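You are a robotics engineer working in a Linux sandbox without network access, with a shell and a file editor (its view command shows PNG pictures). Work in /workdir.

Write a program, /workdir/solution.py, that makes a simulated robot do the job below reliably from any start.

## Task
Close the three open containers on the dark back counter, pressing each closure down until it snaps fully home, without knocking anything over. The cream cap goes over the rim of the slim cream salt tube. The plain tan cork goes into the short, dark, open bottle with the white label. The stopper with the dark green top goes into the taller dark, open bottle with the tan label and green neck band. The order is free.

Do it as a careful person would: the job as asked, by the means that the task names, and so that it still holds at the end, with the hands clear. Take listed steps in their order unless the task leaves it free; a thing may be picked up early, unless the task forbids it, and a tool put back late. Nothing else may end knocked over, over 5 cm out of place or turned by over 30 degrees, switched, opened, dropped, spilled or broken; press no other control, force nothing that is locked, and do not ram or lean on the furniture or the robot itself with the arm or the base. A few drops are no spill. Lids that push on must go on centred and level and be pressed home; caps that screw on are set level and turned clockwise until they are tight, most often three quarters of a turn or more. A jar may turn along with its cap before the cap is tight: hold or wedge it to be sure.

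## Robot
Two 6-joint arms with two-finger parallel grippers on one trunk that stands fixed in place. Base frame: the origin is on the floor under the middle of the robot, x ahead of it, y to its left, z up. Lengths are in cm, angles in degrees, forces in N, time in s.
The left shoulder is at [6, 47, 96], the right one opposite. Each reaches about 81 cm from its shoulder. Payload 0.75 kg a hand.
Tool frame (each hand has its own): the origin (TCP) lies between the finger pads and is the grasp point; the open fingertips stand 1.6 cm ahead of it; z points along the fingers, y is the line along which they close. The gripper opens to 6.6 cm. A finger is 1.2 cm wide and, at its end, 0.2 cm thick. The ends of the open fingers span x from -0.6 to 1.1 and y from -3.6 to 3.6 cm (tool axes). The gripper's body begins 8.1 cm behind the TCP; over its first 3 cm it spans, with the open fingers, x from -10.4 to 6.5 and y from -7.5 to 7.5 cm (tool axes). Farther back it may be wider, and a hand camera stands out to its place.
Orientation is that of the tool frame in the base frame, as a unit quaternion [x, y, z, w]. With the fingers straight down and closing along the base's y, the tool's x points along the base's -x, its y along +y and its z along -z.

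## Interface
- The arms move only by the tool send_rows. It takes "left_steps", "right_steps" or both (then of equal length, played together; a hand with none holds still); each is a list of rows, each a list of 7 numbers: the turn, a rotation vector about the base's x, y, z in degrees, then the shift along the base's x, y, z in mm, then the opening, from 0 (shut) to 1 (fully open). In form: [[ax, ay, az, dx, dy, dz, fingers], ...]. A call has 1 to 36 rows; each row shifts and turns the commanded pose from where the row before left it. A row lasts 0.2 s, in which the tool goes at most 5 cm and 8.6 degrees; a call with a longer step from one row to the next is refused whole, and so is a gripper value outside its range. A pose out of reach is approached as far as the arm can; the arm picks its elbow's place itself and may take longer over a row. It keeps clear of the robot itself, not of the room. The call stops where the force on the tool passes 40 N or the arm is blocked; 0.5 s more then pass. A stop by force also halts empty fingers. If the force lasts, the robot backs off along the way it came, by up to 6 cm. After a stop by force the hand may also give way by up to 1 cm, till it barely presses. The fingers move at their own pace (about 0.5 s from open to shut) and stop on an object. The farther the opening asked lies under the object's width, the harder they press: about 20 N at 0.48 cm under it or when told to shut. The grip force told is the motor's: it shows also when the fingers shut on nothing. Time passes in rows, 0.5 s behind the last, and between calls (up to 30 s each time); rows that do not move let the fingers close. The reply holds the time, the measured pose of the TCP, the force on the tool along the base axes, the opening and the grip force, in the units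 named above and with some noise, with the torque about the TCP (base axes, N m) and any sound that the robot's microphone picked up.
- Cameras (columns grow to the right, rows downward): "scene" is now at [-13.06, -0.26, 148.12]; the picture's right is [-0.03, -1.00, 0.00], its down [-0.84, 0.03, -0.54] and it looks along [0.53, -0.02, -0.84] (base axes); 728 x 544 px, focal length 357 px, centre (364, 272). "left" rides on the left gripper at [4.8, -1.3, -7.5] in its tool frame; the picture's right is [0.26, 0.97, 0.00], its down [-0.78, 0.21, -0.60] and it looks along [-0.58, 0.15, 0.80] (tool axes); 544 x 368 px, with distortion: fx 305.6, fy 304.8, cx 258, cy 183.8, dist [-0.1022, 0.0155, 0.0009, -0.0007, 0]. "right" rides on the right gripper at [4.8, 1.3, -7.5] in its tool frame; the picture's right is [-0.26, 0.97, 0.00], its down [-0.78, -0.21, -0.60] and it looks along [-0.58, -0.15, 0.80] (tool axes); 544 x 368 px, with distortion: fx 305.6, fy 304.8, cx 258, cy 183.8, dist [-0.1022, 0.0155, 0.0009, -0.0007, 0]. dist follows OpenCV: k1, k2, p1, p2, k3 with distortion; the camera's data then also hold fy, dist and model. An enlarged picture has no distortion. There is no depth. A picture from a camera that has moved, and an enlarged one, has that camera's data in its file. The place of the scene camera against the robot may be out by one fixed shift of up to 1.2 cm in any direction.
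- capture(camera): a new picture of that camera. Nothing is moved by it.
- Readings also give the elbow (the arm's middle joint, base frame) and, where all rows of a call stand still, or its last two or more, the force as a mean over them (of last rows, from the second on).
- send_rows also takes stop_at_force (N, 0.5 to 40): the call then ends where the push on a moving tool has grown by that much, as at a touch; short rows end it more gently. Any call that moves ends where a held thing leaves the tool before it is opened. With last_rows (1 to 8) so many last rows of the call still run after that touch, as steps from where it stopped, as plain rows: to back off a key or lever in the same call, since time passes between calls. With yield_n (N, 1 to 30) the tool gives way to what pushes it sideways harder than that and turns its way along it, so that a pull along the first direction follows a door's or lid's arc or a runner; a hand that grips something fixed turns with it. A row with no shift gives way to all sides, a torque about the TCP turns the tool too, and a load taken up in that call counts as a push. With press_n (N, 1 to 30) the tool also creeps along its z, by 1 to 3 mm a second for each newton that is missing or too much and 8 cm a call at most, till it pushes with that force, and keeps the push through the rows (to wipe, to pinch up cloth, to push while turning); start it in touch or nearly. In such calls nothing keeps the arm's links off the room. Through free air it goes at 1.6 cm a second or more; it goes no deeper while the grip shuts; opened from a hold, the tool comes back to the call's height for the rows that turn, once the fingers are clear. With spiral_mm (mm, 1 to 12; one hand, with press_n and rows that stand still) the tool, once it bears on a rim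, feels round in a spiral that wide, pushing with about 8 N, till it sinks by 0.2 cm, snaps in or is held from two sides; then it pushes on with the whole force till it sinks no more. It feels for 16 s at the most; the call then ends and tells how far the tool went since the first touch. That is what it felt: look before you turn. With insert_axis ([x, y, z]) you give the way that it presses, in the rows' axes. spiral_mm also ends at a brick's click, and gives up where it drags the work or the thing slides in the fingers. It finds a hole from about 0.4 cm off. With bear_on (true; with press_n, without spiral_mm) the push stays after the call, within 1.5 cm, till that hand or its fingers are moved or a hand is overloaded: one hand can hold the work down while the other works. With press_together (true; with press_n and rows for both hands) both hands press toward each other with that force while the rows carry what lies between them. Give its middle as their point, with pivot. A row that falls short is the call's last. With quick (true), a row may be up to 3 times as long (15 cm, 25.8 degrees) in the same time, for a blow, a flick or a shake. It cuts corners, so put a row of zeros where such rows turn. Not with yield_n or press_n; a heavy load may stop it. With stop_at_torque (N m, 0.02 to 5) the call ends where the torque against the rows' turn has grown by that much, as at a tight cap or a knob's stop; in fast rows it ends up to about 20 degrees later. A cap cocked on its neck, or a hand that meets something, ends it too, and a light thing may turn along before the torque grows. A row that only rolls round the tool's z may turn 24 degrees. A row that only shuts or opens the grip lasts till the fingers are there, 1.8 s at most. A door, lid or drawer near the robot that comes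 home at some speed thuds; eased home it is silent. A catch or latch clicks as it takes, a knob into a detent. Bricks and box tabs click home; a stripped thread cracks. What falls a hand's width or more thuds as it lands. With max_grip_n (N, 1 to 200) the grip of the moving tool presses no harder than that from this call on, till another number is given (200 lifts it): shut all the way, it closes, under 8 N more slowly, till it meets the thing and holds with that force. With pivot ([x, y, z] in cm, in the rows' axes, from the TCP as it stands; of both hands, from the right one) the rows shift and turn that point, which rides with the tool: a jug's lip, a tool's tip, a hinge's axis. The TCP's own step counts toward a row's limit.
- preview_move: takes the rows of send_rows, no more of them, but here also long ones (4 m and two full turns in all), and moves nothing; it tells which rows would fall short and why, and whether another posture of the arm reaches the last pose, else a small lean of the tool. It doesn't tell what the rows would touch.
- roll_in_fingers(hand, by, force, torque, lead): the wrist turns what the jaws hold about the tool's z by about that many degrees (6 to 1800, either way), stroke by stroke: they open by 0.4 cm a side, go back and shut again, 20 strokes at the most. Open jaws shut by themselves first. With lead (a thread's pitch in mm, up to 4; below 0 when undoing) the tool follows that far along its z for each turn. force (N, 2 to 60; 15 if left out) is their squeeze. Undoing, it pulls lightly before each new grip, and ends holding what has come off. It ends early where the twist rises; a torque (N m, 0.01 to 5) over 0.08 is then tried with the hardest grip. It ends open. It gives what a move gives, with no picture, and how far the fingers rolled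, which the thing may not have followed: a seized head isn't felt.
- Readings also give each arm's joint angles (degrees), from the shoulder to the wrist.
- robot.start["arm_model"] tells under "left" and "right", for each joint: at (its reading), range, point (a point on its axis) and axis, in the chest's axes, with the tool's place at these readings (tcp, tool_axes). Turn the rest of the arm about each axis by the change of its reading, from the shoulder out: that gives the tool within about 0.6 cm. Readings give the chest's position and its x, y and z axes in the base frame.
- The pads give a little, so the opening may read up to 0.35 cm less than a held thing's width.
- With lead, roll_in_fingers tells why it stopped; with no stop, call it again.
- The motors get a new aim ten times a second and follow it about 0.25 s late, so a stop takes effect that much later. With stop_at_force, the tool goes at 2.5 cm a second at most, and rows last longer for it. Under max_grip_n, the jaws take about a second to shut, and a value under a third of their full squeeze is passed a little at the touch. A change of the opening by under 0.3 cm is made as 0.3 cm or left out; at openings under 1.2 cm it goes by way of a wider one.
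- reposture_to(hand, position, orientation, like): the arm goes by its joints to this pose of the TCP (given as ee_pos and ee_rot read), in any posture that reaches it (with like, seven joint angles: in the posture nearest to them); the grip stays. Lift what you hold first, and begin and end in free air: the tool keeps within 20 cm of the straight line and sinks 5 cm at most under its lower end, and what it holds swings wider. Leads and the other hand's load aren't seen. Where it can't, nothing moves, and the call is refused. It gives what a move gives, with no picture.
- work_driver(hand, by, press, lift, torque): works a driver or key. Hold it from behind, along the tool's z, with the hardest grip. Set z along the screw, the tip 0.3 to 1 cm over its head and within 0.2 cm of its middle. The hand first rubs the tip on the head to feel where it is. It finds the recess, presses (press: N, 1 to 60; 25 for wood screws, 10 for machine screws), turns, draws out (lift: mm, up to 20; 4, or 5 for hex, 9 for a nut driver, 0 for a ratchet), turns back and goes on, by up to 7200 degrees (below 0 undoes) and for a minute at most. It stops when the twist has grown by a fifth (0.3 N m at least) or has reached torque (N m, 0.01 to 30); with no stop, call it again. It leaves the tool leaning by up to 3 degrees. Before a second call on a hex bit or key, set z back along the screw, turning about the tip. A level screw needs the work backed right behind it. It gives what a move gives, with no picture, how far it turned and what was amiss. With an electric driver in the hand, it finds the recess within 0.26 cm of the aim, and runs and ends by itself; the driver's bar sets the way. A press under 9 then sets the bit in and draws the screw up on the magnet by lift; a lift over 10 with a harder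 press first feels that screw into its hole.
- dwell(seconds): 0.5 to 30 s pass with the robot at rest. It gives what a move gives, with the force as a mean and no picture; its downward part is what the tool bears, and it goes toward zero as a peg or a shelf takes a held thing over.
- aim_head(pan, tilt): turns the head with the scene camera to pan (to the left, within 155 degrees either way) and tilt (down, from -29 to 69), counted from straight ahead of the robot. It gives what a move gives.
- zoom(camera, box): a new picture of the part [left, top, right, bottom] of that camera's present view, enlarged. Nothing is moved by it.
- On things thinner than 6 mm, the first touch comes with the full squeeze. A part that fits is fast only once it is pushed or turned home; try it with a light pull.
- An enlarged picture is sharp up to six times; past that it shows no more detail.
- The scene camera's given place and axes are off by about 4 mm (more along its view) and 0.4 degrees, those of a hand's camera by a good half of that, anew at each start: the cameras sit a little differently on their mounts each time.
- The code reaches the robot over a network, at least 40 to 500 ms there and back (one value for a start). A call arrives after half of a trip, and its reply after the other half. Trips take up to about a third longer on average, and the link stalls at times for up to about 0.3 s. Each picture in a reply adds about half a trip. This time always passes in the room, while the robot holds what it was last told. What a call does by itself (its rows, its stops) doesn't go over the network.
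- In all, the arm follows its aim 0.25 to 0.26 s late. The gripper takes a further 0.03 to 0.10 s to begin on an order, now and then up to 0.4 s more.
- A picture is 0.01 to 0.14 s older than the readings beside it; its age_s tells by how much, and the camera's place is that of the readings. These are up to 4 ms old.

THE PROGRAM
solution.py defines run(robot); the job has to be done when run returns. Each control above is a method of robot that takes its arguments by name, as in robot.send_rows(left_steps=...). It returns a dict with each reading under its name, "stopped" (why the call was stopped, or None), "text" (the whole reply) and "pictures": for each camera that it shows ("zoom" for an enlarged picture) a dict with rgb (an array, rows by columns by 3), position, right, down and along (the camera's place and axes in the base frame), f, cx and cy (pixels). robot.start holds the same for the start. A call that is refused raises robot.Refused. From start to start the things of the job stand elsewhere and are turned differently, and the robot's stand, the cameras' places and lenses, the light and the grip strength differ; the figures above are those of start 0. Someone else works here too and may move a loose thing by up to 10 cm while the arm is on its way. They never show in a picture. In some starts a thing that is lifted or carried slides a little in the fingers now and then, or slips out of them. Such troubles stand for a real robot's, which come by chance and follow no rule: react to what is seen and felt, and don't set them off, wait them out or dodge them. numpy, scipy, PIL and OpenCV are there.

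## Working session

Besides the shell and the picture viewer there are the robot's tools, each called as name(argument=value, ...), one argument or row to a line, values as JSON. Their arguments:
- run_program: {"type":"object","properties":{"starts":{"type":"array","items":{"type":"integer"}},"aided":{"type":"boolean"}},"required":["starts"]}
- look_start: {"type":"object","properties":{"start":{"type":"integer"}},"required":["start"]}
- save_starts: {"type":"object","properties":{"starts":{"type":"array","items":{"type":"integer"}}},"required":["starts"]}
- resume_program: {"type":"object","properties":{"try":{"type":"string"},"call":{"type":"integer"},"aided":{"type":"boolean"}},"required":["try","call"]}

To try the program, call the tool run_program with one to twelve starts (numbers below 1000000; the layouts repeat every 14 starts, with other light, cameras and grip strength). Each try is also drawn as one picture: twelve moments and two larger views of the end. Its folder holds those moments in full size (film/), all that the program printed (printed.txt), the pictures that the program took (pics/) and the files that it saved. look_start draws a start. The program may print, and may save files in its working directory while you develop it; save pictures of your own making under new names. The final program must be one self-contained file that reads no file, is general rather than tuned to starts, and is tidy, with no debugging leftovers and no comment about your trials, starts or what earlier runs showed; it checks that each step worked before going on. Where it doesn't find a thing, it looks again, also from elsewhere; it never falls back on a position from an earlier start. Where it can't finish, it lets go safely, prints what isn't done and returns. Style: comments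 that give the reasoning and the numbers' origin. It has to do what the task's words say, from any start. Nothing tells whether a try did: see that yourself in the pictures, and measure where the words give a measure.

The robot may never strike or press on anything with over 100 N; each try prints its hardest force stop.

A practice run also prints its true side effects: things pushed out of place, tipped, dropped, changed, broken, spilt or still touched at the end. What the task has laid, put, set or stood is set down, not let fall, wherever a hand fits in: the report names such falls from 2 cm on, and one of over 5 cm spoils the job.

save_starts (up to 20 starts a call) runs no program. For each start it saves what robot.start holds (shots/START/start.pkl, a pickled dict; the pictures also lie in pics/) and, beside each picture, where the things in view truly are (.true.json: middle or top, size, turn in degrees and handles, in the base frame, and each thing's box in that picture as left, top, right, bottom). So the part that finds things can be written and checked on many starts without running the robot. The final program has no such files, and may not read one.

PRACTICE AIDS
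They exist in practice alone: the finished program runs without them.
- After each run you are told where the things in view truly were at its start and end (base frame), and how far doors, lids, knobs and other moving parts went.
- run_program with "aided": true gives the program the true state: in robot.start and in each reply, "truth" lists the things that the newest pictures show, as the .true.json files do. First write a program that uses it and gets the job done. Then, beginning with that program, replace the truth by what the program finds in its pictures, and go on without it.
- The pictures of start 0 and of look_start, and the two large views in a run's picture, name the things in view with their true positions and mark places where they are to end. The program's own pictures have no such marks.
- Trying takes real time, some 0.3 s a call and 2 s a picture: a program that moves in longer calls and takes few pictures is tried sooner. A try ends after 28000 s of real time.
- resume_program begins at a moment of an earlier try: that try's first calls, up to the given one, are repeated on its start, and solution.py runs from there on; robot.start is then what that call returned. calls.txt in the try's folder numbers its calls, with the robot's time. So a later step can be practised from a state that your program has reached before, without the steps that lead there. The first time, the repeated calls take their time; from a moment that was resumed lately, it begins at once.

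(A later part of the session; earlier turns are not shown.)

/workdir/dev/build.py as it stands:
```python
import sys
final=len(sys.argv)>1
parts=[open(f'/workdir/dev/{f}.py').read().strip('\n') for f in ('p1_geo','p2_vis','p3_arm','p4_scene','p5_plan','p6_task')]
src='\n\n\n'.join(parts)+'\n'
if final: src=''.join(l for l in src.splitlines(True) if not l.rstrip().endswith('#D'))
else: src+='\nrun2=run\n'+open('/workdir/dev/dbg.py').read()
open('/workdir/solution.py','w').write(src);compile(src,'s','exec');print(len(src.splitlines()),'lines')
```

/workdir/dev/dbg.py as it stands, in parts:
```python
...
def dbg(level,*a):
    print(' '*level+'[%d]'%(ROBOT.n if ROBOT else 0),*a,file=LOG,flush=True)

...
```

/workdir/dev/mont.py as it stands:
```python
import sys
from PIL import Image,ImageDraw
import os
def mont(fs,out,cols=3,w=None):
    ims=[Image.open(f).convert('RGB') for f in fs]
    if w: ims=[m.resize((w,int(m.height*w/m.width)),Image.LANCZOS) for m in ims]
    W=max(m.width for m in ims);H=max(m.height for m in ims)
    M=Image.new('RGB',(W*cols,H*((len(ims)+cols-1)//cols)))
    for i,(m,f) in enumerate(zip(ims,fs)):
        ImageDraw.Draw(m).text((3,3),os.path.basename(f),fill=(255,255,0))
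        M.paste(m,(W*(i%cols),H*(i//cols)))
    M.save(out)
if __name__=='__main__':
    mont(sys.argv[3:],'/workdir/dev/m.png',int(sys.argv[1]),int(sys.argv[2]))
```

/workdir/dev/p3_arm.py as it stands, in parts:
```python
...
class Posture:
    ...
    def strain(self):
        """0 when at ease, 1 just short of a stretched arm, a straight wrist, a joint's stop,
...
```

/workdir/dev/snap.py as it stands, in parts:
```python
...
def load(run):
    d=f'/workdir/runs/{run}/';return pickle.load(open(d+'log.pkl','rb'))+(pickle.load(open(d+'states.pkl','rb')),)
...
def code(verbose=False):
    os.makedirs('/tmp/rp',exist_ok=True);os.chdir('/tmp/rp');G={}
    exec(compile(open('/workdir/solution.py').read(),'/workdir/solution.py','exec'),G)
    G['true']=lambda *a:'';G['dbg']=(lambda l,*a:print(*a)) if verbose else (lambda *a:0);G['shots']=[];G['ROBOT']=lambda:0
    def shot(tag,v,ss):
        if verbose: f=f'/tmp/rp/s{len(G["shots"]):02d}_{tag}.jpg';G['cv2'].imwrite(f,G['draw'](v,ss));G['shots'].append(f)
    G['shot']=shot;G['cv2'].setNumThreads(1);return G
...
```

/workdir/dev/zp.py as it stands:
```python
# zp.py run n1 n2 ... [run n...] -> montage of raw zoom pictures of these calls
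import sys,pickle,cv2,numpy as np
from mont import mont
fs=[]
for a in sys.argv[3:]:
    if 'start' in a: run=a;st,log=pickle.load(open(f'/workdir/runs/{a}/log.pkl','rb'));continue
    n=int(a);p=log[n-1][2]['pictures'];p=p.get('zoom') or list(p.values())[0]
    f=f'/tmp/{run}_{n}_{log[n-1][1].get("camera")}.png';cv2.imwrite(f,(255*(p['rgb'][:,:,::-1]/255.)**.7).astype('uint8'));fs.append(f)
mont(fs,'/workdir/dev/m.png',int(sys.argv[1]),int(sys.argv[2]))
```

run_program(
  starts=[28,29,30,32,33,34],
  aided=true,
)

```text
start 28: the program ran to its end; ended at 1490 s after 1081 calls; force stops 0; side effects: none; picture: runs/022_start28/film.png
truly, at the start (base frame, cm): salt tube middle [47.9, 2.4, 78.4], turned 42.0 degrees; gin bottle middle [46.2, 23.2, 82.1], turned 103.0 degrees; gin bottle middle [45.9, -21.1, 84.5], turned -171.0 degrees; gin bottle stopper middle [41.0, 6.0, 75.5], turned -90.0 degrees; tall ribbed glass middle [57.0, 17.6, 80.2], turned -46.0 degrees; syrup bottle cap middle [56.0, -24.0, 94.6], turned -98.0 degrees; salt tube cap middle [43.0, -2.0, 75.0], turned -90.0 degrees; ribbed glass middle [57.0, 26.0, 78.4], turned -57.0 degrees; gin bottle stopper middle [42.0, -10.0, 75.5], turned -90.0 degrees; ribbed glass middle [57.0, 34.0, 78.4], turned -68.0 degrees; tall ribbed glass middle [65.5, 24.8, 80.2], turned -13.0 degrees; ribbed glass middle [65.5, 16.4, 78.4], turned -2.0 degrees; ribbed glass middle [65.5, 8.1, 78.4], turned 9.0 degrees; tall ribbed glass middle [57.0, 42.5, 80.2], turned -79.0 degrees; syrup bottle middle [56.0, -24.0, 84.6], turned -98.0 degrees
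truly, at the end (base frame, cm): salt tube middle [48.0, 2.5, 78.4], turned 43.0 degrees; gin bottle middle [46.2, 23.2, 82.1], turned 103.0 degrees; gin bottle middle [45.9, -21.1, 84.5], turned -171.0 degrees; gin bottle stopper middle [46.2, 23.2, 90.1], turned -148.0 degrees; syrup bottle cap middle [56.0, -24.0, 94.6], turned -98.0 degrees; gin bottle stopper middle [41.4, -10.1, 75.3], turned -132.0 degrees; salt tube cap middle [39.2, 5.4, 75.5], turned -157.0 degrees; tall ribbed glass middle [57.0, 17.6, 80.2], turned -46.0 degrees; wine cooler door middle [55.8, -50.1, 97.5], turned to 0.0 degrees (shut 0.0, open 88.0); ribbed glass middle [57.0, 26.0, 78.4], turned -57.0 degrees; syrup bottle middle [56.0, -24.0, 84.6], turned -98.0 degrees; ribbed glass middle [57.0, 34.0, 78.4], turned -68.0 degrees; vermouth bottle cap middle [63.5, -40.6, 106.2], turned -97.0 degrees; tall ribbed glass middle [57.0, 42.5, 80.2], turned -79.0 degrees
truly, parts that move: wine cooler door turns from 0 (shut) to 88 (open) degrees: 0 at the start, 0 to 0 on the way, 0 at the end; middle drawer slides from 0 (shut) to 360 (open) mm: 0 at the start, 0 to 0 on the way, 0 at the end; right drawer slides from 0 (shut) to 360 (open) mm: 0 at the start, 0 to 0 on the way, 0 at the end
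Setback: the cork slipped out of the fingers
Setback: the stopper slipped out of the fingers
Setback: the cap slipped out of the fingers
Setback: the cap is not under the hand
Setback: the cap is not under the hand
Setback: the cap is not under the hand
Setback: the cap is not under the hand
Setback: the cap is not under the hand
Setback: the stopper is no longer where it was
Not done: the stopper is not snapped home on its container.
Not done: the cap is not snapped home on its container.

start 29: the program ran to its end; ended at 1514 s after 1232 calls; force stops 1, the hardest at 46 N; side effects: salt tube/cap on the floor; picture: runs/022_start29/film.png
truly, at the start (base frame, cm): salt tube middle [42.1, -0.4, 78.4], turned -6.0 degrees; gin bottle middle [41.2, 19.0, 82.1], turned 10.0 degrees; gin bottle middle [40.3, -17.5, 84.5], turned 103.0 degrees; syrup bottle cap middle [51.0, -19.0, 94.6], turned -98.0 degrees; gin bottle stopper middle [37.0, -5.0, 75.5], turned -90.0 degrees; gin bottle stopper middle [36.0, 11.0, 75.5], turned -90.0 degrees; salt tube cap middle [38.0, 3.0, 75.0], turned -90.0 degrees; syrup bottle middle [51.0, -19.0, 84.6], turned -98.0 degrees; tall ribbed glass middle [52.0, 22.6, 80.2], turned -46.0 degrees; wine cooler door middle [50.8, -45.1, 97.5], turned to 0.0 degrees (shut 0.0, open 88.0); ribbed glass middle [52.0, 31.0, 78.4], turned -57.0 degrees
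truly, at the end (base frame, cm): salt tube middle [42.1, -0.4, 78.4], turned -6.0 degrees; gin bottle middle [41.2, 19.0, 82.1], turned 10.0 degrees; gin bottle middle [40.3, -17.5, 84.5], turned 103.0 degrees; syrup bottle cap middle [51.0, -19.0, 94.6], turned -98.0 degrees; wine cooler door middle [50.8, -45.1, 97.5], turned to 0.0 degrees (shut 0.0, open 88.0); vermouth bottle cap middle [58.5, -35.6, 106.2], turned -97.0 degrees; gin bottle stopper middle [36.5, 11.1, 75.1], turned -84.0 degrees; syrup bottle middle [51.0, -19.0, 84.6], turned -98.0 degrees; tall ribbed glass middle [52.0, 22.6, 80.2], turned -46.0 degrees; gin bottle stopper middle [37.5, -4.8, 75.3], turned -132.0 degrees; ribbed glass middle [52.0, 31.0, 78.4], turned -57.0 degrees; vermouth bottle middle [58.5, -35.6, 92.7], turned -97.0 degrees; ribbed glass middle [52.0, 39.0, 78.4], turned -68.0 degrees; tall ribbed glass middle [52.0, 47.5, 80.2], turned -79.0 degrees; ball scoop middle [63.4, -41.4, 122.3], turned -145.0 degrees; tall ribbed glass middle [60.5, 29.8, 80.2], turned -13.0 degrees
truly, parts that move: wine cooler door turns from 0 (shut) to 88 (open) degrees: 0 at the start, 0 to 0 on the way, 0 at the end; middle drawer slides from 0 (shut) to 360 (open) mm: 0 at the start, 0 to 0 on the way, 0 at the end; right drawer slides from 0 (shut) to 360 (open) mm: 0 at the start, 0 to 0 on the way, 0 at the end
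Setback: the cork slipped out of the fingers
Setback: the stopper slipped out of the fingers
Setback: the stopper is no longer where it was
Setback: neither hand can get at the cork
Setback: the stopper is no longer where it was
Setback: the stopper is no longer where it was
Setback: neither hand can get at the cork
Setback: the stopper sits badly in the fingers
Setback: the cap slipped out of the fingers
Setback: the arm fell short
Setback: stopped in row 1 (right hand): the force on the tool passed its limit at 46 N (the readings are from after the stop); the commanded pose is now the measured one
Setback: neither hand can get at the cap
Setback: the arm fell short
Setback: neither hand can get at the cap
Setback: the right hand has no clear way
Setback: the right hand has no clear way
Setback: neither hand can get at the cap
Setback: the stopper sits badly in the fingers
Setback: neither hand can get at the cap
Setback: the cork is no longer where it was
Setback: neither hand can get at the cap
Not done: the cork is not snapped home on its container.
Not done: the stopper is not snapped home on its container.
Not done: the cap is not snapped home on its container.

start 30: the program ran to its end; ended at 512 s after 426 calls; force stops 0; side effects: none; picture: runs/022_start30/film.png
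truly, at the start (base frame, cm): 
truly, at the end (base frame, cm): salt tube middle [38.8, 9.7, 78.4], turned -39.0 degrees; gin bottle middle [33.4, 28.0, 82.1], turned 57.0 degrees; gin bottle middle [41.6, -2.8, 84.5], turned 65.0 degrees; gin bottle stopper middle [33.4, 28.0, 90.1], turned -101.0 degrees; wine cooler door middle [45.8, -40.1, 97.5], turned to 0.0 degrees (shut 0.0, open 88.0); syrup bottle cap middle [46.0, -14.0, 94.6], turned -98.0 degrees; vermouth bottle cap middle [53.5, -30.6, 106.2], turned -97.0 degrees; gin bottle stopper middle [41.6, -2.8, 95.0], turned -148.0 degrees; salt tube cap middle [38.8, 9.7, 82.1], turned 138.0 degrees; tall ribbed glass middle [47.0, 27.6, 80.2], turned -46.0 degrees; ribbed glass middle [47.0, 36.0, 78.4], turned -57.0 degrees; vermouth bottle middle [53.5, -30.6, 92.7], turned -97.0 degrees; syrup bottle middle [46.0, -14.0, 84.6], turned -98.0 degrees; white aperitif bottle cap middle [54.0, -45.8, 106.7], turned -106.0 degrees; ribbed glass middle [47.0, 44.0, 78.4], turned -68.0 degrees; ball scoop middle [58.4, -36.4, 122.3], turned -145.0 degrees
truly, parts that move: wine cooler door turns from 0 (shut) to 88 (open) degrees: 0 at the start, 0 to 0 on the way, 0 at the end; middle drawer slides from 0 (shut) to 360 (open) mm: 0 at the start, 0 to 0 on the way, 0 at the end
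All three closures have snapped home.

start 32: the program ran to its end; ended at 345 s after 328 calls; force stops 0; side effects: none; picture: runs/022_start32/film.png
truly, at the start (base frame, cm): salt tube middle [43.1, 1.5, 78.4], turned 103.0 degrees; gin bottle middle [33.5, 20.4, 82.1], turned 139.0 degrees; gin bottle middle [43.1, -8.6, 84.5], turned -175.0 degrees; syrup bottle cap middle [51.0, -19.0, 94.6], turned -98.0 degrees; gin bottle stopper middle [37.0, -5.0, 75.5], turned -90.0 degrees; syrup bottle middle [51.0, -19.0, 84.6], turned -98.0 degrees; salt tube cap middle [38.0, 3.0, 75.0], turned -90.0 degrees; gin bottle stopper middle [36.0, 11.0, 75.5], turned -90.0 degrees; tall ribbed glass middle [52.0, 22.6, 80.2], turned -46.0 degrees; wine cooler door middle [50.8, -45.1, 97.5], turned to 0.0 degrees (shut 0.0, open 88.0); vermouth bottle middle [58.5, -35.6, 92.7], turned -97.0 degrees; ribbed glass middle [52.0, 31.0, 78.4], turned -57.0 degrees; amaro bottle cap middle [75.0, -13.4, 102.9], turned -108.0 degrees; snack dish middle [65.0, -3.6, 79.6], turned -90.0 degrees; snack dish middle [65.0, -3.6, 78.8], turned -90.0 degrees; snack dish middle [65.0, -3.6, 78.1], turned -90.0 degrees
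truly, at the end (base frame, cm): salt tube middle [42.9, 1.7, 78.4], turned 103.0 degrees; gin bottle middle [33.5, 20.4, 82.1], turned 139.0 degrees; gin bottle middle [43.1, -8.6, 84.5], turned -175.0 degrees; gin bottle stopper middle [33.5, 20.4, 90.1], turned -90.0 degrees; gin bottle stopper middle [43.1, -8.6, 95.0], turned -139.0 degrees; syrup bottle cap middle [51.0, -19.0, 94.6], turned -98.0 degrees; wine cooler door middle [50.8, -45.1, 97.5], turned to 0.0 degrees (shut 0.0, open 88.0); vermouth bottle cap middle [58.5, -35.6, 106.2], turned -97.0 degrees; tall ribbed glass middle [52.0, 22.6, 80.2], turned -46.0 degrees; syrup bottle middle [51.0, -19.0, 84.6], turned -98.0 degrees; salt tube cap middle [42.9, 1.7, 82.1], turned -148.0 degrees; ribbed glass middle [52.0, 31.0, 78.4], turned -57.0 degrees; ribbed glass middle [52.0, 39.0, 78.4], turned -68.0 degrees; vermouth bottle middle [58.5, -35.6, 92.7], turned -97.0 degrees; tall ribbed glass middle [52.0, 47.5, 80.2], turned -79.0 degrees; white aperitif bottle cap middle [59.0, -50.8, 106.7], turned -106.0 degrees
truly, parts that move: wine cooler door turns from 0 (shut) to 88 (open) degrees: 0 at the start, 0 to 0 on the way, 0 at the end; middle drawer slides from 0 (shut) to 360 (open) mm: 0 at the start, 0 to 0 on the way, 0 at the end
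All three closures have snapped home.

start 33: the program ran to its end; ended at 507 s after 427 calls; force stops 0; side effects: none; picture: runs/022_start33/film.png
truly, at the start (base frame, cm): salt tube middle [42.9, 3.4, 78.4], turned 144.0 degrees; gin bottle middle [36.1, 27.7, 82.1], turned 44.0 degrees; gin bottle middle [40.7, -13.6, 84.5], turned 154.0 degrees; syrup bottle cap middle [51.0, -14.0, 94.6], turned -98.0 degrees; gin bottle stopper middle [36.0, 16.0, 75.5], turned -90.0 degrees; tall ribbed glass middle [52.0, 27.6, 80.2], turned -46.0 degrees; gin bottle stopper middle [37.0, 0.0, 75.5], turned -90.0 degrees; salt tube cap middle [38.0, 8.0, 75.0], turned -90.0 degrees; vermouth bottle cap middle [58.5, -30.6, 106.2], turned -97.0 degrees; syrup bottle middle [51.0, -14.0, 84.6], turned -98.0 degrees; ribbed glass middle [52.0, 36.0, 78.4], turned -57.0 degrees; wine cooler door middle [50.8, -40.1, 97.5], turned to 0.0 degrees (shut 0.0, open 88.0); ribbed glass middle [60.5, 18.1, 78.4], turned 9.0 degrees; ribbed glass middle [60.5, 26.4, 78.4], turned -2.0 degrees; tall ribbed glass middle [60.5, 34.8, 80.2], turned -13.0 degrees; ribbed glass middle [52.0, 44.0, 78.4], turned -68.0 degrees
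truly, at the end (base frame, cm): salt tube middle [42.7, 3.5, 78.4], turned 144.0 degrees; gin bottle middle [36.1, 27.7, 82.1], turned 45.0 degrees; gin bottle middle [40.7, -13.6, 84.5], turned 154.0 degrees; gin bottle stopper middle [36.1, 27.7, 90.1], turned -75.0 degrees; gin bottle stopper middle [40.7, -13.6, 95.0], turned -55.0 degrees; wine cooler door middle [50.8, -40.1, 97.5], turned to 0.0 degrees (shut 0.0, open 88.0); syrup bottle cap middle [51.0, -14.0, 94.6], turned -98.0 degrees; vermouth bottle cap middle [58.5, -30.6, 106.2], turned -97.0 degrees; tall ribbed glass middle [52.0, 27.6, 80.2], turned -46.0 degrees; salt tube cap middle [42.7, 3.5, 82.1], turned -140.0 degrees; ribbed glass middle [52.0, 36.0, 78.4], turned -57.0 degrees; white aperitif bottle cap middle [59.0, -45.8, 106.7], turned -106.0 degrees; vermouth bottle middle [58.5, -30.6, 92.7], turned -97.0 degrees; syrup bottle middle [51.0, -14.0, 84.6], turned -98.0 degrees; ribbed glass middle [52.0, 44.0, 78.4], turned -68.0 degrees; ball scoop middle [63.4, -36.4, 122.3], turned -145.0 degrees
truly, parts that move: wine cooler door turns from 0 (shut) to 88 (open) degrees: 0 at the start, 0 to 0 on the way, 0 at the end; middle drawer slides from 0 (shut) to 360 (open) mm: 0 at the start, 0 to 0 on the way, 0 at the end
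Setback: the cap sits badly in the fingers
All three closures have snapped home.

start 34: the program ran to its end; ended at 1940 s after 1083 calls; force stops 0; side effects: none; picture: runs/022_start34/film.png
truly, at the start (base frame, cm): salt tube middle [33.1, -0.8, 78.4], turned -92.0 degrees; gin bottle middle [31.5, 17.8, 82.1], turned 143.0 degrees; gin bottle middle [32.3, -20.5, 84.5], turned 167.0 degrees; syrup bottle cap middle [51.0, -24.0, 94.6], turned -98.0 degrees; gin bottle stopper middle [37.0, -10.0, 75.5], turned -90.0 degrees; gin bottle stopper middle [36.0, 6.0, 75.5], turned -90.0 degrees; syrup bottle middle [51.0, -24.0, 84.6], turned -98.0 degrees; salt tube cap middle [38.0, -2.0, 75.0], turned -90.0 degrees; tall ribbed glass middle [52.0, 17.6, 80.2], turned -46.0 degrees; wine cooler door middle [50.8, -50.1, 97.5], turned to 0.0 degrees (shut 0.0, open 88.0); ribbed glass middle [52.0, 26.0, 78.4], turned -57.0 degrees; vermouth bottle middle [58.5, -40.6, 92.7], turned -97.0 degrees; ribbed glass middle [60.5, 8.1, 78.4], turned 9.0 degrees; ribbed glass middle [60.5, 16.4, 78.4], turned -2.0 degrees; ribbed glass middle [52.0, 34.0, 78.4], turned -68.0 degrees; tall ribbed glass middle [60.5, 24.8, 80.2], turned -13.0 degrees
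truly, at the end (base frame, cm): salt tube middle [33.1, -0.8, 78.4], turned -92.0 degrees; gin bottle middle [31.5, 17.8, 82.1], turned 143.0 degrees; gin bottle middle [32.3, -20.5, 84.5], turned 167.0 degrees; syrup bottle cap middle [51.0, -24.0, 94.6], turned -98.0 degrees; salt tube cap middle [34.6, -9.5, 75.0], turned -30.0 degrees; wine cooler door middle [50.8, -50.1, 97.5], turned to 0.0 degrees (shut 0.0, open 88.0); gin bottle stopper middle [34.4, 7.2, 75.2], turned -61.0 degrees; syrup bottle middle [51.0, -24.0, 84.6], turned -98.0 degrees; vermouth bottle cap middle [58.5, -40.6, 106.2], turned -97.0 degrees; tall ribbed glass middle [52.0, 17.6, 80.2], turned -46.0 degrees; ribbed glass middle [52.0, 26.0, 78.4], turned -57.0 degrees; ribbed glass middle [52.0, 34.0, 78.4], turned -68.0 degrees; tall ribbed glass middle [52.0, 42.5, 80.2], turned -79.0 degrees; gin bottle stopper middle [37.6, -1.7, 75.3], turned 35.0 degrees; vermouth bottle middle [58.5, -40.6, 92.7], turned -97.0 degrees; tall ribbed glass middle [60.5, 24.8, 80.2], turned -13.0 degrees
truly, parts that move: wine cooler door turns from 0 (shut) to 88 (open) degrees: 0 at the start, 0 to 0 on the way, 0 at the end; middle drawer slides from 0 (shut) to 360 (open) mm: 0 at the start, 0 to 0 on the way, 0 at the end; right drawer slides from 0 (shut) to 360 (open) mm: 0 at the start, 0 to 0 on the way, 0 at the end
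Setback: the cork slipped out of the fingers
Setback: the stopper slipped out of the fingers
Setback: the cap slipped out of the fingers
Setback: the stopper is no longer where it was
Setback: the cap is not under the hand
Setback: neither hand can get at the cork
Setback: the cap is not under the hand
Setback: neither hand can get at the cork
Setback: neither hand can get at the stopper
Setback: the stopper is no longer where it was
Setback: neither hand can get at the cork
Setback: neither hand can get at the stopper
Setback: the cap is not under the hand
Setback: neither hand can get at the cork
Setback: the cap is not under the hand
Setback: neither hand can get at the cork
Setback: the stopper is no longer where it was
Not done: the cork is not snapped home on its container.
Not done: the stopper is not snapped home on its container.
Not done: the cap is not snapped home on its container.
```

```bash
cd /workdir/dev; python3 build.py; python3 rep.py 022
```

```text
1775 lines
022_start28 calls 1081 Not done: the cap is not snapped home on its conta <[14] MODE drop0> 
  [14]  cork l 2.72 -60/10 <[41] XDROP cork [39.57 6.25 79.17]> <[43] the cork slipped out of the fingers> 
  [58]  stopper r 3.04 -24/10 <[88] XDROP stopper [ 40.46 -10.93 79.23]> <[90] the stopper slipped out of the fingers> 
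  [105]  cap r 4.07 72/30 <[136] XDROP cap [41.47 -2.88 78.57]> <[138] the cap slipped out of the fingers> 
  [153]  cork l 3.10 -12/10 ->-77/11 r r r IN SNAP F20 dr0.07 d1.70 
  [312] RECO stopper r 16.16 -96/24 ->rest24/44 b1.1 
  [384] RECO cap r 16.62 72/24 <[401] the cap is not under the hand> 
  [414] RECO stopper r 7.08 21/5 slid0.2[448] ->rest24/44 b1.1 
  [482] RECO cap l 14.88 -108/24 <[496] the cap is not under the hand> 
  [510] RECO stopper r 10.09 31/15 ->rest24/44 b0.9 
  [573] RECO cap r 16.19 -168/15 <[587] the cap is not under the hand> 
  [600] RECO stopper r 7.98 23/5 slid0.5[635] ->rest36/44 b1.2 
  [675] RECO cap r 15.55 156/24 <[689] the cap is not under the hand> 
  [702] RECO stopper r 14.91 86/25 ->rest24/44 b0.9 
  [780] RECO cap r 16.18 84/24 <[797] the cap is not under the hand> 
  [810] RECO stopper r 7.78 23/15 ->rest24/44 b0.8 
  [886] RECO cap l 15.88 -108/34 ->rest-72/34 b1.3 
  [974] RECO stopper r 9.18 27/15 ->rest-48/44 b1.0 
  [1053] RECO cap l 4.20 -67/24 ?stopper[1056] <[1062] the stopper is no longer where it was>
022_start29 calls 1232 Not done: the cap is not snapped home on its conta <[14] MODE drop1> 
  [14]  cork l 3.35 12/20 ->56/21 <[43] XDROP cork [32.97 14.1 86.13]> #[44]['heard: thud'] <[45] the cork slipped out of the fingers> 
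  [60]  stopper r 2.76 60/10 ->50/11 <[96] XDROP stopper [35.1 -6.11 86.89]> #[97]['heard: thud'] <[98] the stopper slipped out of the fingers> <[121] SEARCH left ['stopper']> 
  [133]  cap l 3.66 -48/20 ?stopper[136] <[142] the stopper is no longer where it was> <[165] SEARCH left ['stopper']> <[177] neither hand can get at the cork> <[196] SEARCH left ['stopper']> 
  [208]  stopper r 4.81 12/10 ?stopper[211] <[217] the stopper is no longer where it was> <[240] SEARCH left ['stopper']> 
  [252]  cap l 3.66 -48/20 ?stopper[255] <[261] the stopper is no longer where it was> <[284] SEARCH left ['stopper']> <[296] neither hand can get at the cork> 
  [307] RECO stopper r 10.04 32/5 slid0.4[338] <[338] the stopper sits badly in the fingers> ->rest36/44 b0.7 
  [383]  cap l 3.66 -48/20 ->-100/21 <[416] XDROP cap [34.09 6.87 87.49]> #[417]['heard: thud, thud, thud'] <[418] the cap slipped out of the fingers> 
  [434] RECO cork r 7.90 110/44 #[453]['right hand out of reach, approached as far as the arm can: <[453] the arm fell short> 
  [467] RECO stopper r 7.88 42/5 ->rest-36/44 b0.3 #[537][, 'stopped in row 1 (right hand): the force on the tool pas <[537] stopped in row 1 (right hand): the force on the tool passed its limit > <[557] neither hand can get at the cap> 
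  [571] RECO cork r 8.75 110/44 ?cap[577] 
  [579] RECO cork r 8.59 110/44 #[596]['right hand out of reach, approached as far as the arm can: <[596] the arm fell short> 
  [610] RECO stopper l 13.70 -29/34 slid0.2[642] ->rest-36/44 <[718] neither hand can get at the cap> 
  [727] RECO cork r 9.67 110/44 ->rest84/34 route20000.0[758] <[758] the right hand has no clear way> ->rest84/34 route20000.0[759] <[759] the right hand has no clear way> ->rest84/34 
  [852] RECO stopper l 15.61 -32/44 slid0.4[891] ->rest-36/44 b0.9 <[920] neither hand can get at the cap> 
  [929] RECO cork l 14.34 84/24 ->rest48/44 b1.0 
  [1005] RECO stopper l 15.35 -34/44 ?cork[1008] 
  [1012] RECO stopper l 15.30 -34/44 <[1043] the stopper sits badly in the fingers> ->rest12/44 b1.5 <[1079] neither hand can get at the cap> 
  [1088] RECO cork l 10.04 42/24 ->rest48/44 
  [1194] RECO stopper r 8.18 8/15 ?cap[1197] ?cork[1202] <[1208] the cork is no longer where it was> <[1223] neither hand can get at the cap>
022_start30 calls 426 All three closures have snapped home. <[14] MODE push> 
  [14]  cork l 3.15 -60/10 ->-75/10 IN nosnap F5 dr0.14 d0.89 
  [97]  stopper l 3.77 -12/30 ->-74/30 IN nosnap F2 dr0.05 d1.31 
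  [175]  cap l 3.71 -12/20 ->-149/21 r IN nosnap F4 dr0.12 d1.31 
  [292] PUSH cork l 3.73 -60/8 SNAP F27 dr0.07 d1.52 
  [334] PUSH stopper l 3.39 -48/35 SNAP F22 dr0.08 d1.49 
  [382] PUSH cap l 3.47 -60/8 SNAP F19 dr0.07 d1.56
022_start32 calls 328 All three closures have snapped home. <[14] MODE far> 
  [14]  cork l 3.71 60/20 <[15] XMOVE cork [-9.68 -0.72 0. ]> ?cork[17] 
  [18]  cork l 3.57 60/20 ->59/21 <[47] XMOVE short [5.98 7.63 0. ]> ?short[52] ->59/21 IN SNAP F20 dr0.12 d1.53 
  [115]  stopper l 6.23 -24/40 <[116] XMOVE stopper [-2.48 6.05 0. ]> ?stopper[118] 
  [119]  stopper l 6.17 -24/40 ->-73/40 <[155] XMOVE tall [ 3.03 -5.7 0. ]> ?tall[157] ->-73/40 IN SNAP F15 dr0.07 d1.57 
  [204]  cap l 3.92 -24/20 <[205] XMOVE cap [-3.96 -1.28 0. ]> ?cap[207] 
  [208]  cap l 3.86 -24/20 ->-88/21 <[239] XMOVE tube [-4.19 7.66 0. ]> ?tube[241] ->-88/21 slid0.3[249] r IN SNAP F14 dr0.22 d1.82
022_start33 calls 427 All three closures have snapped home. <[14] MODE near> 
  [14]  cork l 2.97 36/10 <[15] XMOVE cork [-2.88 -0.21 0. ]> ?cork[17] 
  [18]  cork l 2.81 36/10 ->59/11 <[45] XMOVE short [1.78 2.27 0. ]> ?short[47] ->59/11 r IN SNAP F19 dr0.20 d1.51 
  [118]  stopper r 3.00 60/10 <[119] XMOVE stopper [-0.66 1.6 0. ]> ?stopper[121] 
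  [122]  stopper r 3.00 60/10 ->100/11 <[152] XMOVE tall [ 0.8 -1.5 0. ]> ?tall[154] ->100/11 r r IN SNAP F21 dr0.13 d1.50 
  [254]  cap l 3.47 -72/20 <[255] XMOVE cap [-0.82 -0.26 0. ]> b0.3 slid0.5[285] <[285] the cap sits badly in the fingers> ->rest36/17 <[287] XMOVE tube [ 0.04 -1.98 0. ]> ?tube[289] ->rest36/17 b0.6 
  [320]  cap l 4.10 36/20 ->-123/20 r IN SNAP F16 dr0.22 d1.64
022_start34 calls 1083 Not done: the cap is not snapped home on its conta <[14] MODE drop0> 
  [14]  cork l 2.74 -108/10 <[45] XDROP cork [34.85 6.63 79.35]> <[47] the cork slipped out of the fingers> 
  [62]  stopper r 3.47 -180/20 <[99] XDROP stopper [ 35.88 -10.45 79.51]> <[101] the stopper slipped out of the fingers> 
  [116]  cap r 4.53 144/20 <[151] XDROP cap [36.83 -2.6 78.45]> <[153] the cap slipped out of the fingers> 
  [168] RECO cork l 11.07 133/15 ->rest-168/34 
  [276] RECO stopper r 17.02 -120/34 ->rest132/44 route71.7[310] b0.7 
  [348] RECO cap r 15.68 156/34 ?stopper[351] <[357] the stopper is no longer where it was> 
  [375] RECO cork l 12.05 -167/34 ->rest-156/44 
  [484] RECO stopper r 13.17 133/15 ->rest144/34 b0.8 
  [554] RECO cap r 15.42 156/34 ?stopper[557] 
  [561] RECO cap r 15.81 156/34 <[578] the cap is not under the hand> <[601] SEARCH left ['stopper']> <[613] neither hand can get at the cork> <[632] SEARCH left ['stopper']> 
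  [644] RECO stopper r 11.84 151/15 ->rest144/34 b1.0 
  [707] RECO cap r 16.41 156/34 <[729] the cap is not under the hand> <[745] neither hand can get at the cork> <[754] neither hand can get at the stopper> 
  [763] RECO cap r 17.43 156/34 ?stopper[772] <[778] the stopper is no longer where it was> <[791] neither hand can get at the cork> <[800] neither hand can get at the stopper> 
  [809] RECO cap r 17.41 156/34 ?stopper[812] 
  [816] RECO cap r 17.42 156/34 <[833] the cap is not under the hand> <[851] neither hand can get at the cork> 
  [865] RECO stopper r 16.07 141/25 ->rest132/44 b0.9 
  [927] RECO cap r 18.22 120/15 <[944] the cap is not under the hand> <[962] neither hand can get at the cork> 
  [979] RECO stopper r 13.63 121/24 ?stopper[982] <[988] the stopper is no longer where it was> 
  [1006] RECO cap r 18.25 48/15 ?stopper[1009] 
  [1014] RECO cap r 18.23 48/15 ->rest168/34 b0.7
```

```bash
cd /workdir/dev; cat > /tmp/t.py <<'E'
import re
for s in (28,29,34):
    last={}
    for l in open(f'/workdir/runs/022_start{s}/dbg.txt'):
        m=re.match(r' *\[(\d+)\] inspect (cork|cap|stopper) (\w+) (\S+) (\[[^]]*\])? *\[([^]]*)\] (\d+) \w+\[([^]]*)\]t(\d+)',l)
        if m and int(m[1])>40 and m[5] and (last.get(m[2])!=m[8]):
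            last[m[2]]=m[8];print(s,m[1],m[2],m[3][0],m[4],[round(float(x),1) for x in m[6].split()],m[7],'| true',m[8],m[9])
E
python3 /tmp/t.py; python3 zp.py 4 380 022_start28 401 496 587 689
```

```text
28 56 cork s 0.79 [39.8, 6.3, 75.5] 0 | true 40.7, 6.6, 75.5 0
28 104 stopper s 0.80 [33.0, -19.1, 75.5] 180 | true 34.1, -18.8, 75.5 180
28 153 cap s 0.94 [36.5, -6.9, 75.0] 180 | true 37.5, -6.6, 75.0 180
28 382 stopper s 0.33 [40.5, -3.2, 75.4] 89 | true 41.9, -2.9, 75.3 69
28 481 stopper s 0.81 [43.5, -1.1, 75.4] 92 | true 44.5, -0.8, 75.4 90
28 572 stopper s 0.48 [41.5, -2.2, 75.4] 91 | true 42.9, -1.8, 75.3 69
28 674 stopper s 0.64 [43.3, -0.7, 75.5] 85 | true 44.5, -0.4, 75.4 90
28 779 stopper s 0.47 [41.6, -1.9, 75.5] 87 | true 43.0, -1.5, 75.3 69
28 885 stopper s 0.82 [42.9, -1.7, 75.4] 92 | true 43.9, -1.3, 75.4 90
28 974 cap s 0.91 [38.2, 5.1, 75.5] 89 | true 39.2, 5.4, 75.5 90
28 1049 stopper s 0.34 [39.9, -10.4, 75.4] 91 | true 41.4, -10.1, 75.3 69
29 58 cork s 0.42 [32.7, 16.8, 75.1] 92 | true 33.2, 16.7, 75.2 90
29 112 stopper s 0.37 [28.6, -11.6, 75.4] 91 | true 29.9, -11.4, 75.3 69
29 378 stopper s 0.38 [37.5, -4.5, 75.5] 89 | true 38.4, -4.3, 75.4 90
29 433 cap s 0.37 [60.1, -40.2, 75.5] 89 | true 34.7, 6.8, 87.5 3
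29 551 stopper s 0.49 [35.7, -4.6, 75.4] 91 | true 36.9, -4.6, 75.3 69
29 717 stopper s 0.48 [36.2, -5.1, 75.4] 90 | true 37.3, -5.0, 75.3 69
29 850 cork s 0.81 [35.9, 11.2, 75.5] 180 | true 36.8, 11.3, 75.5 180
29 919 stopper s 0.49 [36.1, -5.1, 75.4] 90 | true 37.2, -5.1, 75.3 69
29 1000 cork s 0.39 [34.4, 10.1, 75.2] 90 | true 35.6, 10.1, 75.1 77
29 1078 stopper s 0.54 [36.1, -5.0, 75.4] 90 | true 37.5, -4.8, 75.3 69
29 1189 cork s 0.35 [35.5, 11.1, 75.2] 91 | true 36.5, 11.1, 75.1 77
34 60 cork s 0.76 [33.0, 8.3, 75.3] 85 | true 33.6, 8.4, 75.1 78
34 115 stopper s 0.84 [31.3, -15.0, 75.5] 180 | true 31.9, -15.0, 75.5 180
34 168 cap s 0.94 [32.6, -7.0, 75.0] 180 | true 33.2, -6.9, 75.0 180
34 274 cork s 0.56 [34.3, 6.0, 75.2] 90 | true 34.8, 6.2, 75.2 90
34 347 stopper s 0.51 [56.4, -41.2, 75.4] 90 | true 37.6, -1.7, 75.4 90
34 482 cork s 0.81 [33.9, 7.1, 75.2] 91 | true 34.4, 7.2, 75.2 90
34 547 stopper s 0.32 [57.2, -42.0, 75.4] 89 | true 37.5, -1.3, 75.3 70
34 703 stopper s 0.31 [57.1, -42.0, 75.5] 89 | true 36.9, -0.5, 75.4 90
34 923 stopper s 0.28 [57.8, -42.4, 75.4] 90 | true 37.6, -1.7, 75.3 69
34 1083 cap s 0.94 [34.0, -9.6, 75.0] 180 | true 34.6, -9.5, 75.0 180
```

View /workdir/dev/m.png

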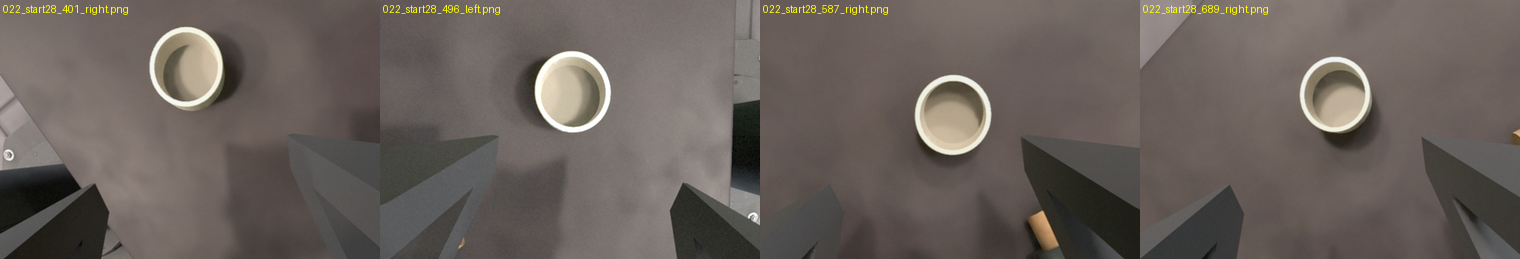

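```bash
cd /workdir/dev; sed -n '/^ *\[\(50[0-4]\|52[0-2]\|53[3-7]\)\]/p' ../runs/022_start29/dbg.txt | cut -c1-130; cat > /tmp/t.py <<'E'
import sys;sys.path.insert(0,'/workdir/dev')
from snap import *
G=code();st,log,_=load('022_start29')
for n in (449,451,453,537,596,755,757):
    c,kw,r=log[n-1]
    if c!='send_rows': continue
    p=G['Posture'](np.array([6,-47,96.]),G['Pose'](r['right_ee_pos'],G['Rotation'].from_quat(r['right_ee_rot']).as_matrix()))
    print(n,r['right_ee_pos'],[v for k,v in r.items() if k.startswith('right') and 'joint' in k],'reach %.1f strain %.2f'%(p.reach,p.strain()),[l for l in r['text'].split('\n') if 'reach' in l])
E
python3 /tmp/t.py; sed -n '/^ *\[\(44[6-9]\|45[0-2]\)\] lower/p' ../runs/022_start29/dbg.txt | cut -c1-130
```

```text
 [501] align right ['tall 0.72']
  [501] [-1.2   0.39 -0.16] [ 0.81 -1.01  2.23]
 [504] align right ['tall 0.54']
  [504] [-1.15  0.38 -0.26] [ 0.72 -1.35  2.43]
  [520] lower miss0.56 [ 0.54 -0.13  0.43] [ 8.   4.8 13.5]
  [521] lower miss0.47 [ 0.44 -0.1   0.44] [  2.4 -16.8  14.9]
  [522] lower miss0.41 [ 0.39 -0.08  0.44] [  2.5 -17.5  14.9]
  [533] lower miss0.13 [0.12 0.01 0.31] [ 5.6  4.5 18.9]
  [534] lower miss0.15 [ 0.11 -0.    0.32] [ 6.7  3.8 19.2]
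  [535] lower miss0.13 [0.11 0.01 0.32] [ 2.7 -6.7 22.1]
  [536] lower miss0.12 [0.09 0.02 0.32] [  0.  -15.3  25. ]
[536] BLOCKED 0.3
[537] # send_rows ['stops so far: 1, the hardest at 46 N', 'stopped in row 1 (right hand): the force on the tool passed its limit 
[537] SETBACK stopped in row 1 (right hand): the force on the tool passed its limit at 46 N (the readings are from after the stop)
449 [33.27, 15.84, 77.87] [[56.8, 70.0, 0.0, 37.4, 47.3, 51.7, -78.1], [0.0, 0.0]] reach 59.0 strain 1.00 []
451 [33.8, 16.27, 78.06] [[56.9, 70.3, 0.0, 36.8, 47.4, 49.9, -78.1], [0.0, 0.0]] reach 59.1 strain 1.00 []
453 [33.76, 16.43, 78.04] [[57.1, 70.3, 0.0, 36.9, 47.4, 49.3, -78.1], [250.0, -90.0]] reach 59.1 strain 1.00 ['right hand out of reach, approached as far as the arm can: row 1 (row 1: joint 2 at its end (1 is at the shoulder); short by 0.3 cm and 0.0 degrees)']
537 [36.56, -5.09, 76.09] [[69.6, 61.1, 0.0, 60.7, -45.4, 81.2, 118.8], [50.0, -290.0]] reach 55.0 strain 0.43 []
596 [33.74, 15.77, 77.36] [[56.8, 70.4, 0.0, 37.1, 46.0, 50.6, -76.4], [250.0, -90.0]] reach 59.1 strain 1.00 ['right hand out of reach, approached as far as the arm can: row 1 (row 1: joint 2 at its end (1 is at the shoulder); short by 0.3 cm and 0.0 degrees)']
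757 [33.07, 15.28, 78.86] [[57.4, 64.4, 0.0, 46.6, 47.9, 46.3, -77.8], [250.0, -90.0]] reach 57.7 strain 0.82 []
  [450] lower miss0.77 [-0.26 -0.08  1.9 ] [-15.3 -23.3   8.3]
  [451] lower miss0.12 [0.31 0.38 2.1 ] [-5.9 -9.   6. ]
  [452] lower miss0.07 [0.28 0.55 2.09] [5.  5.4 2.9]
```

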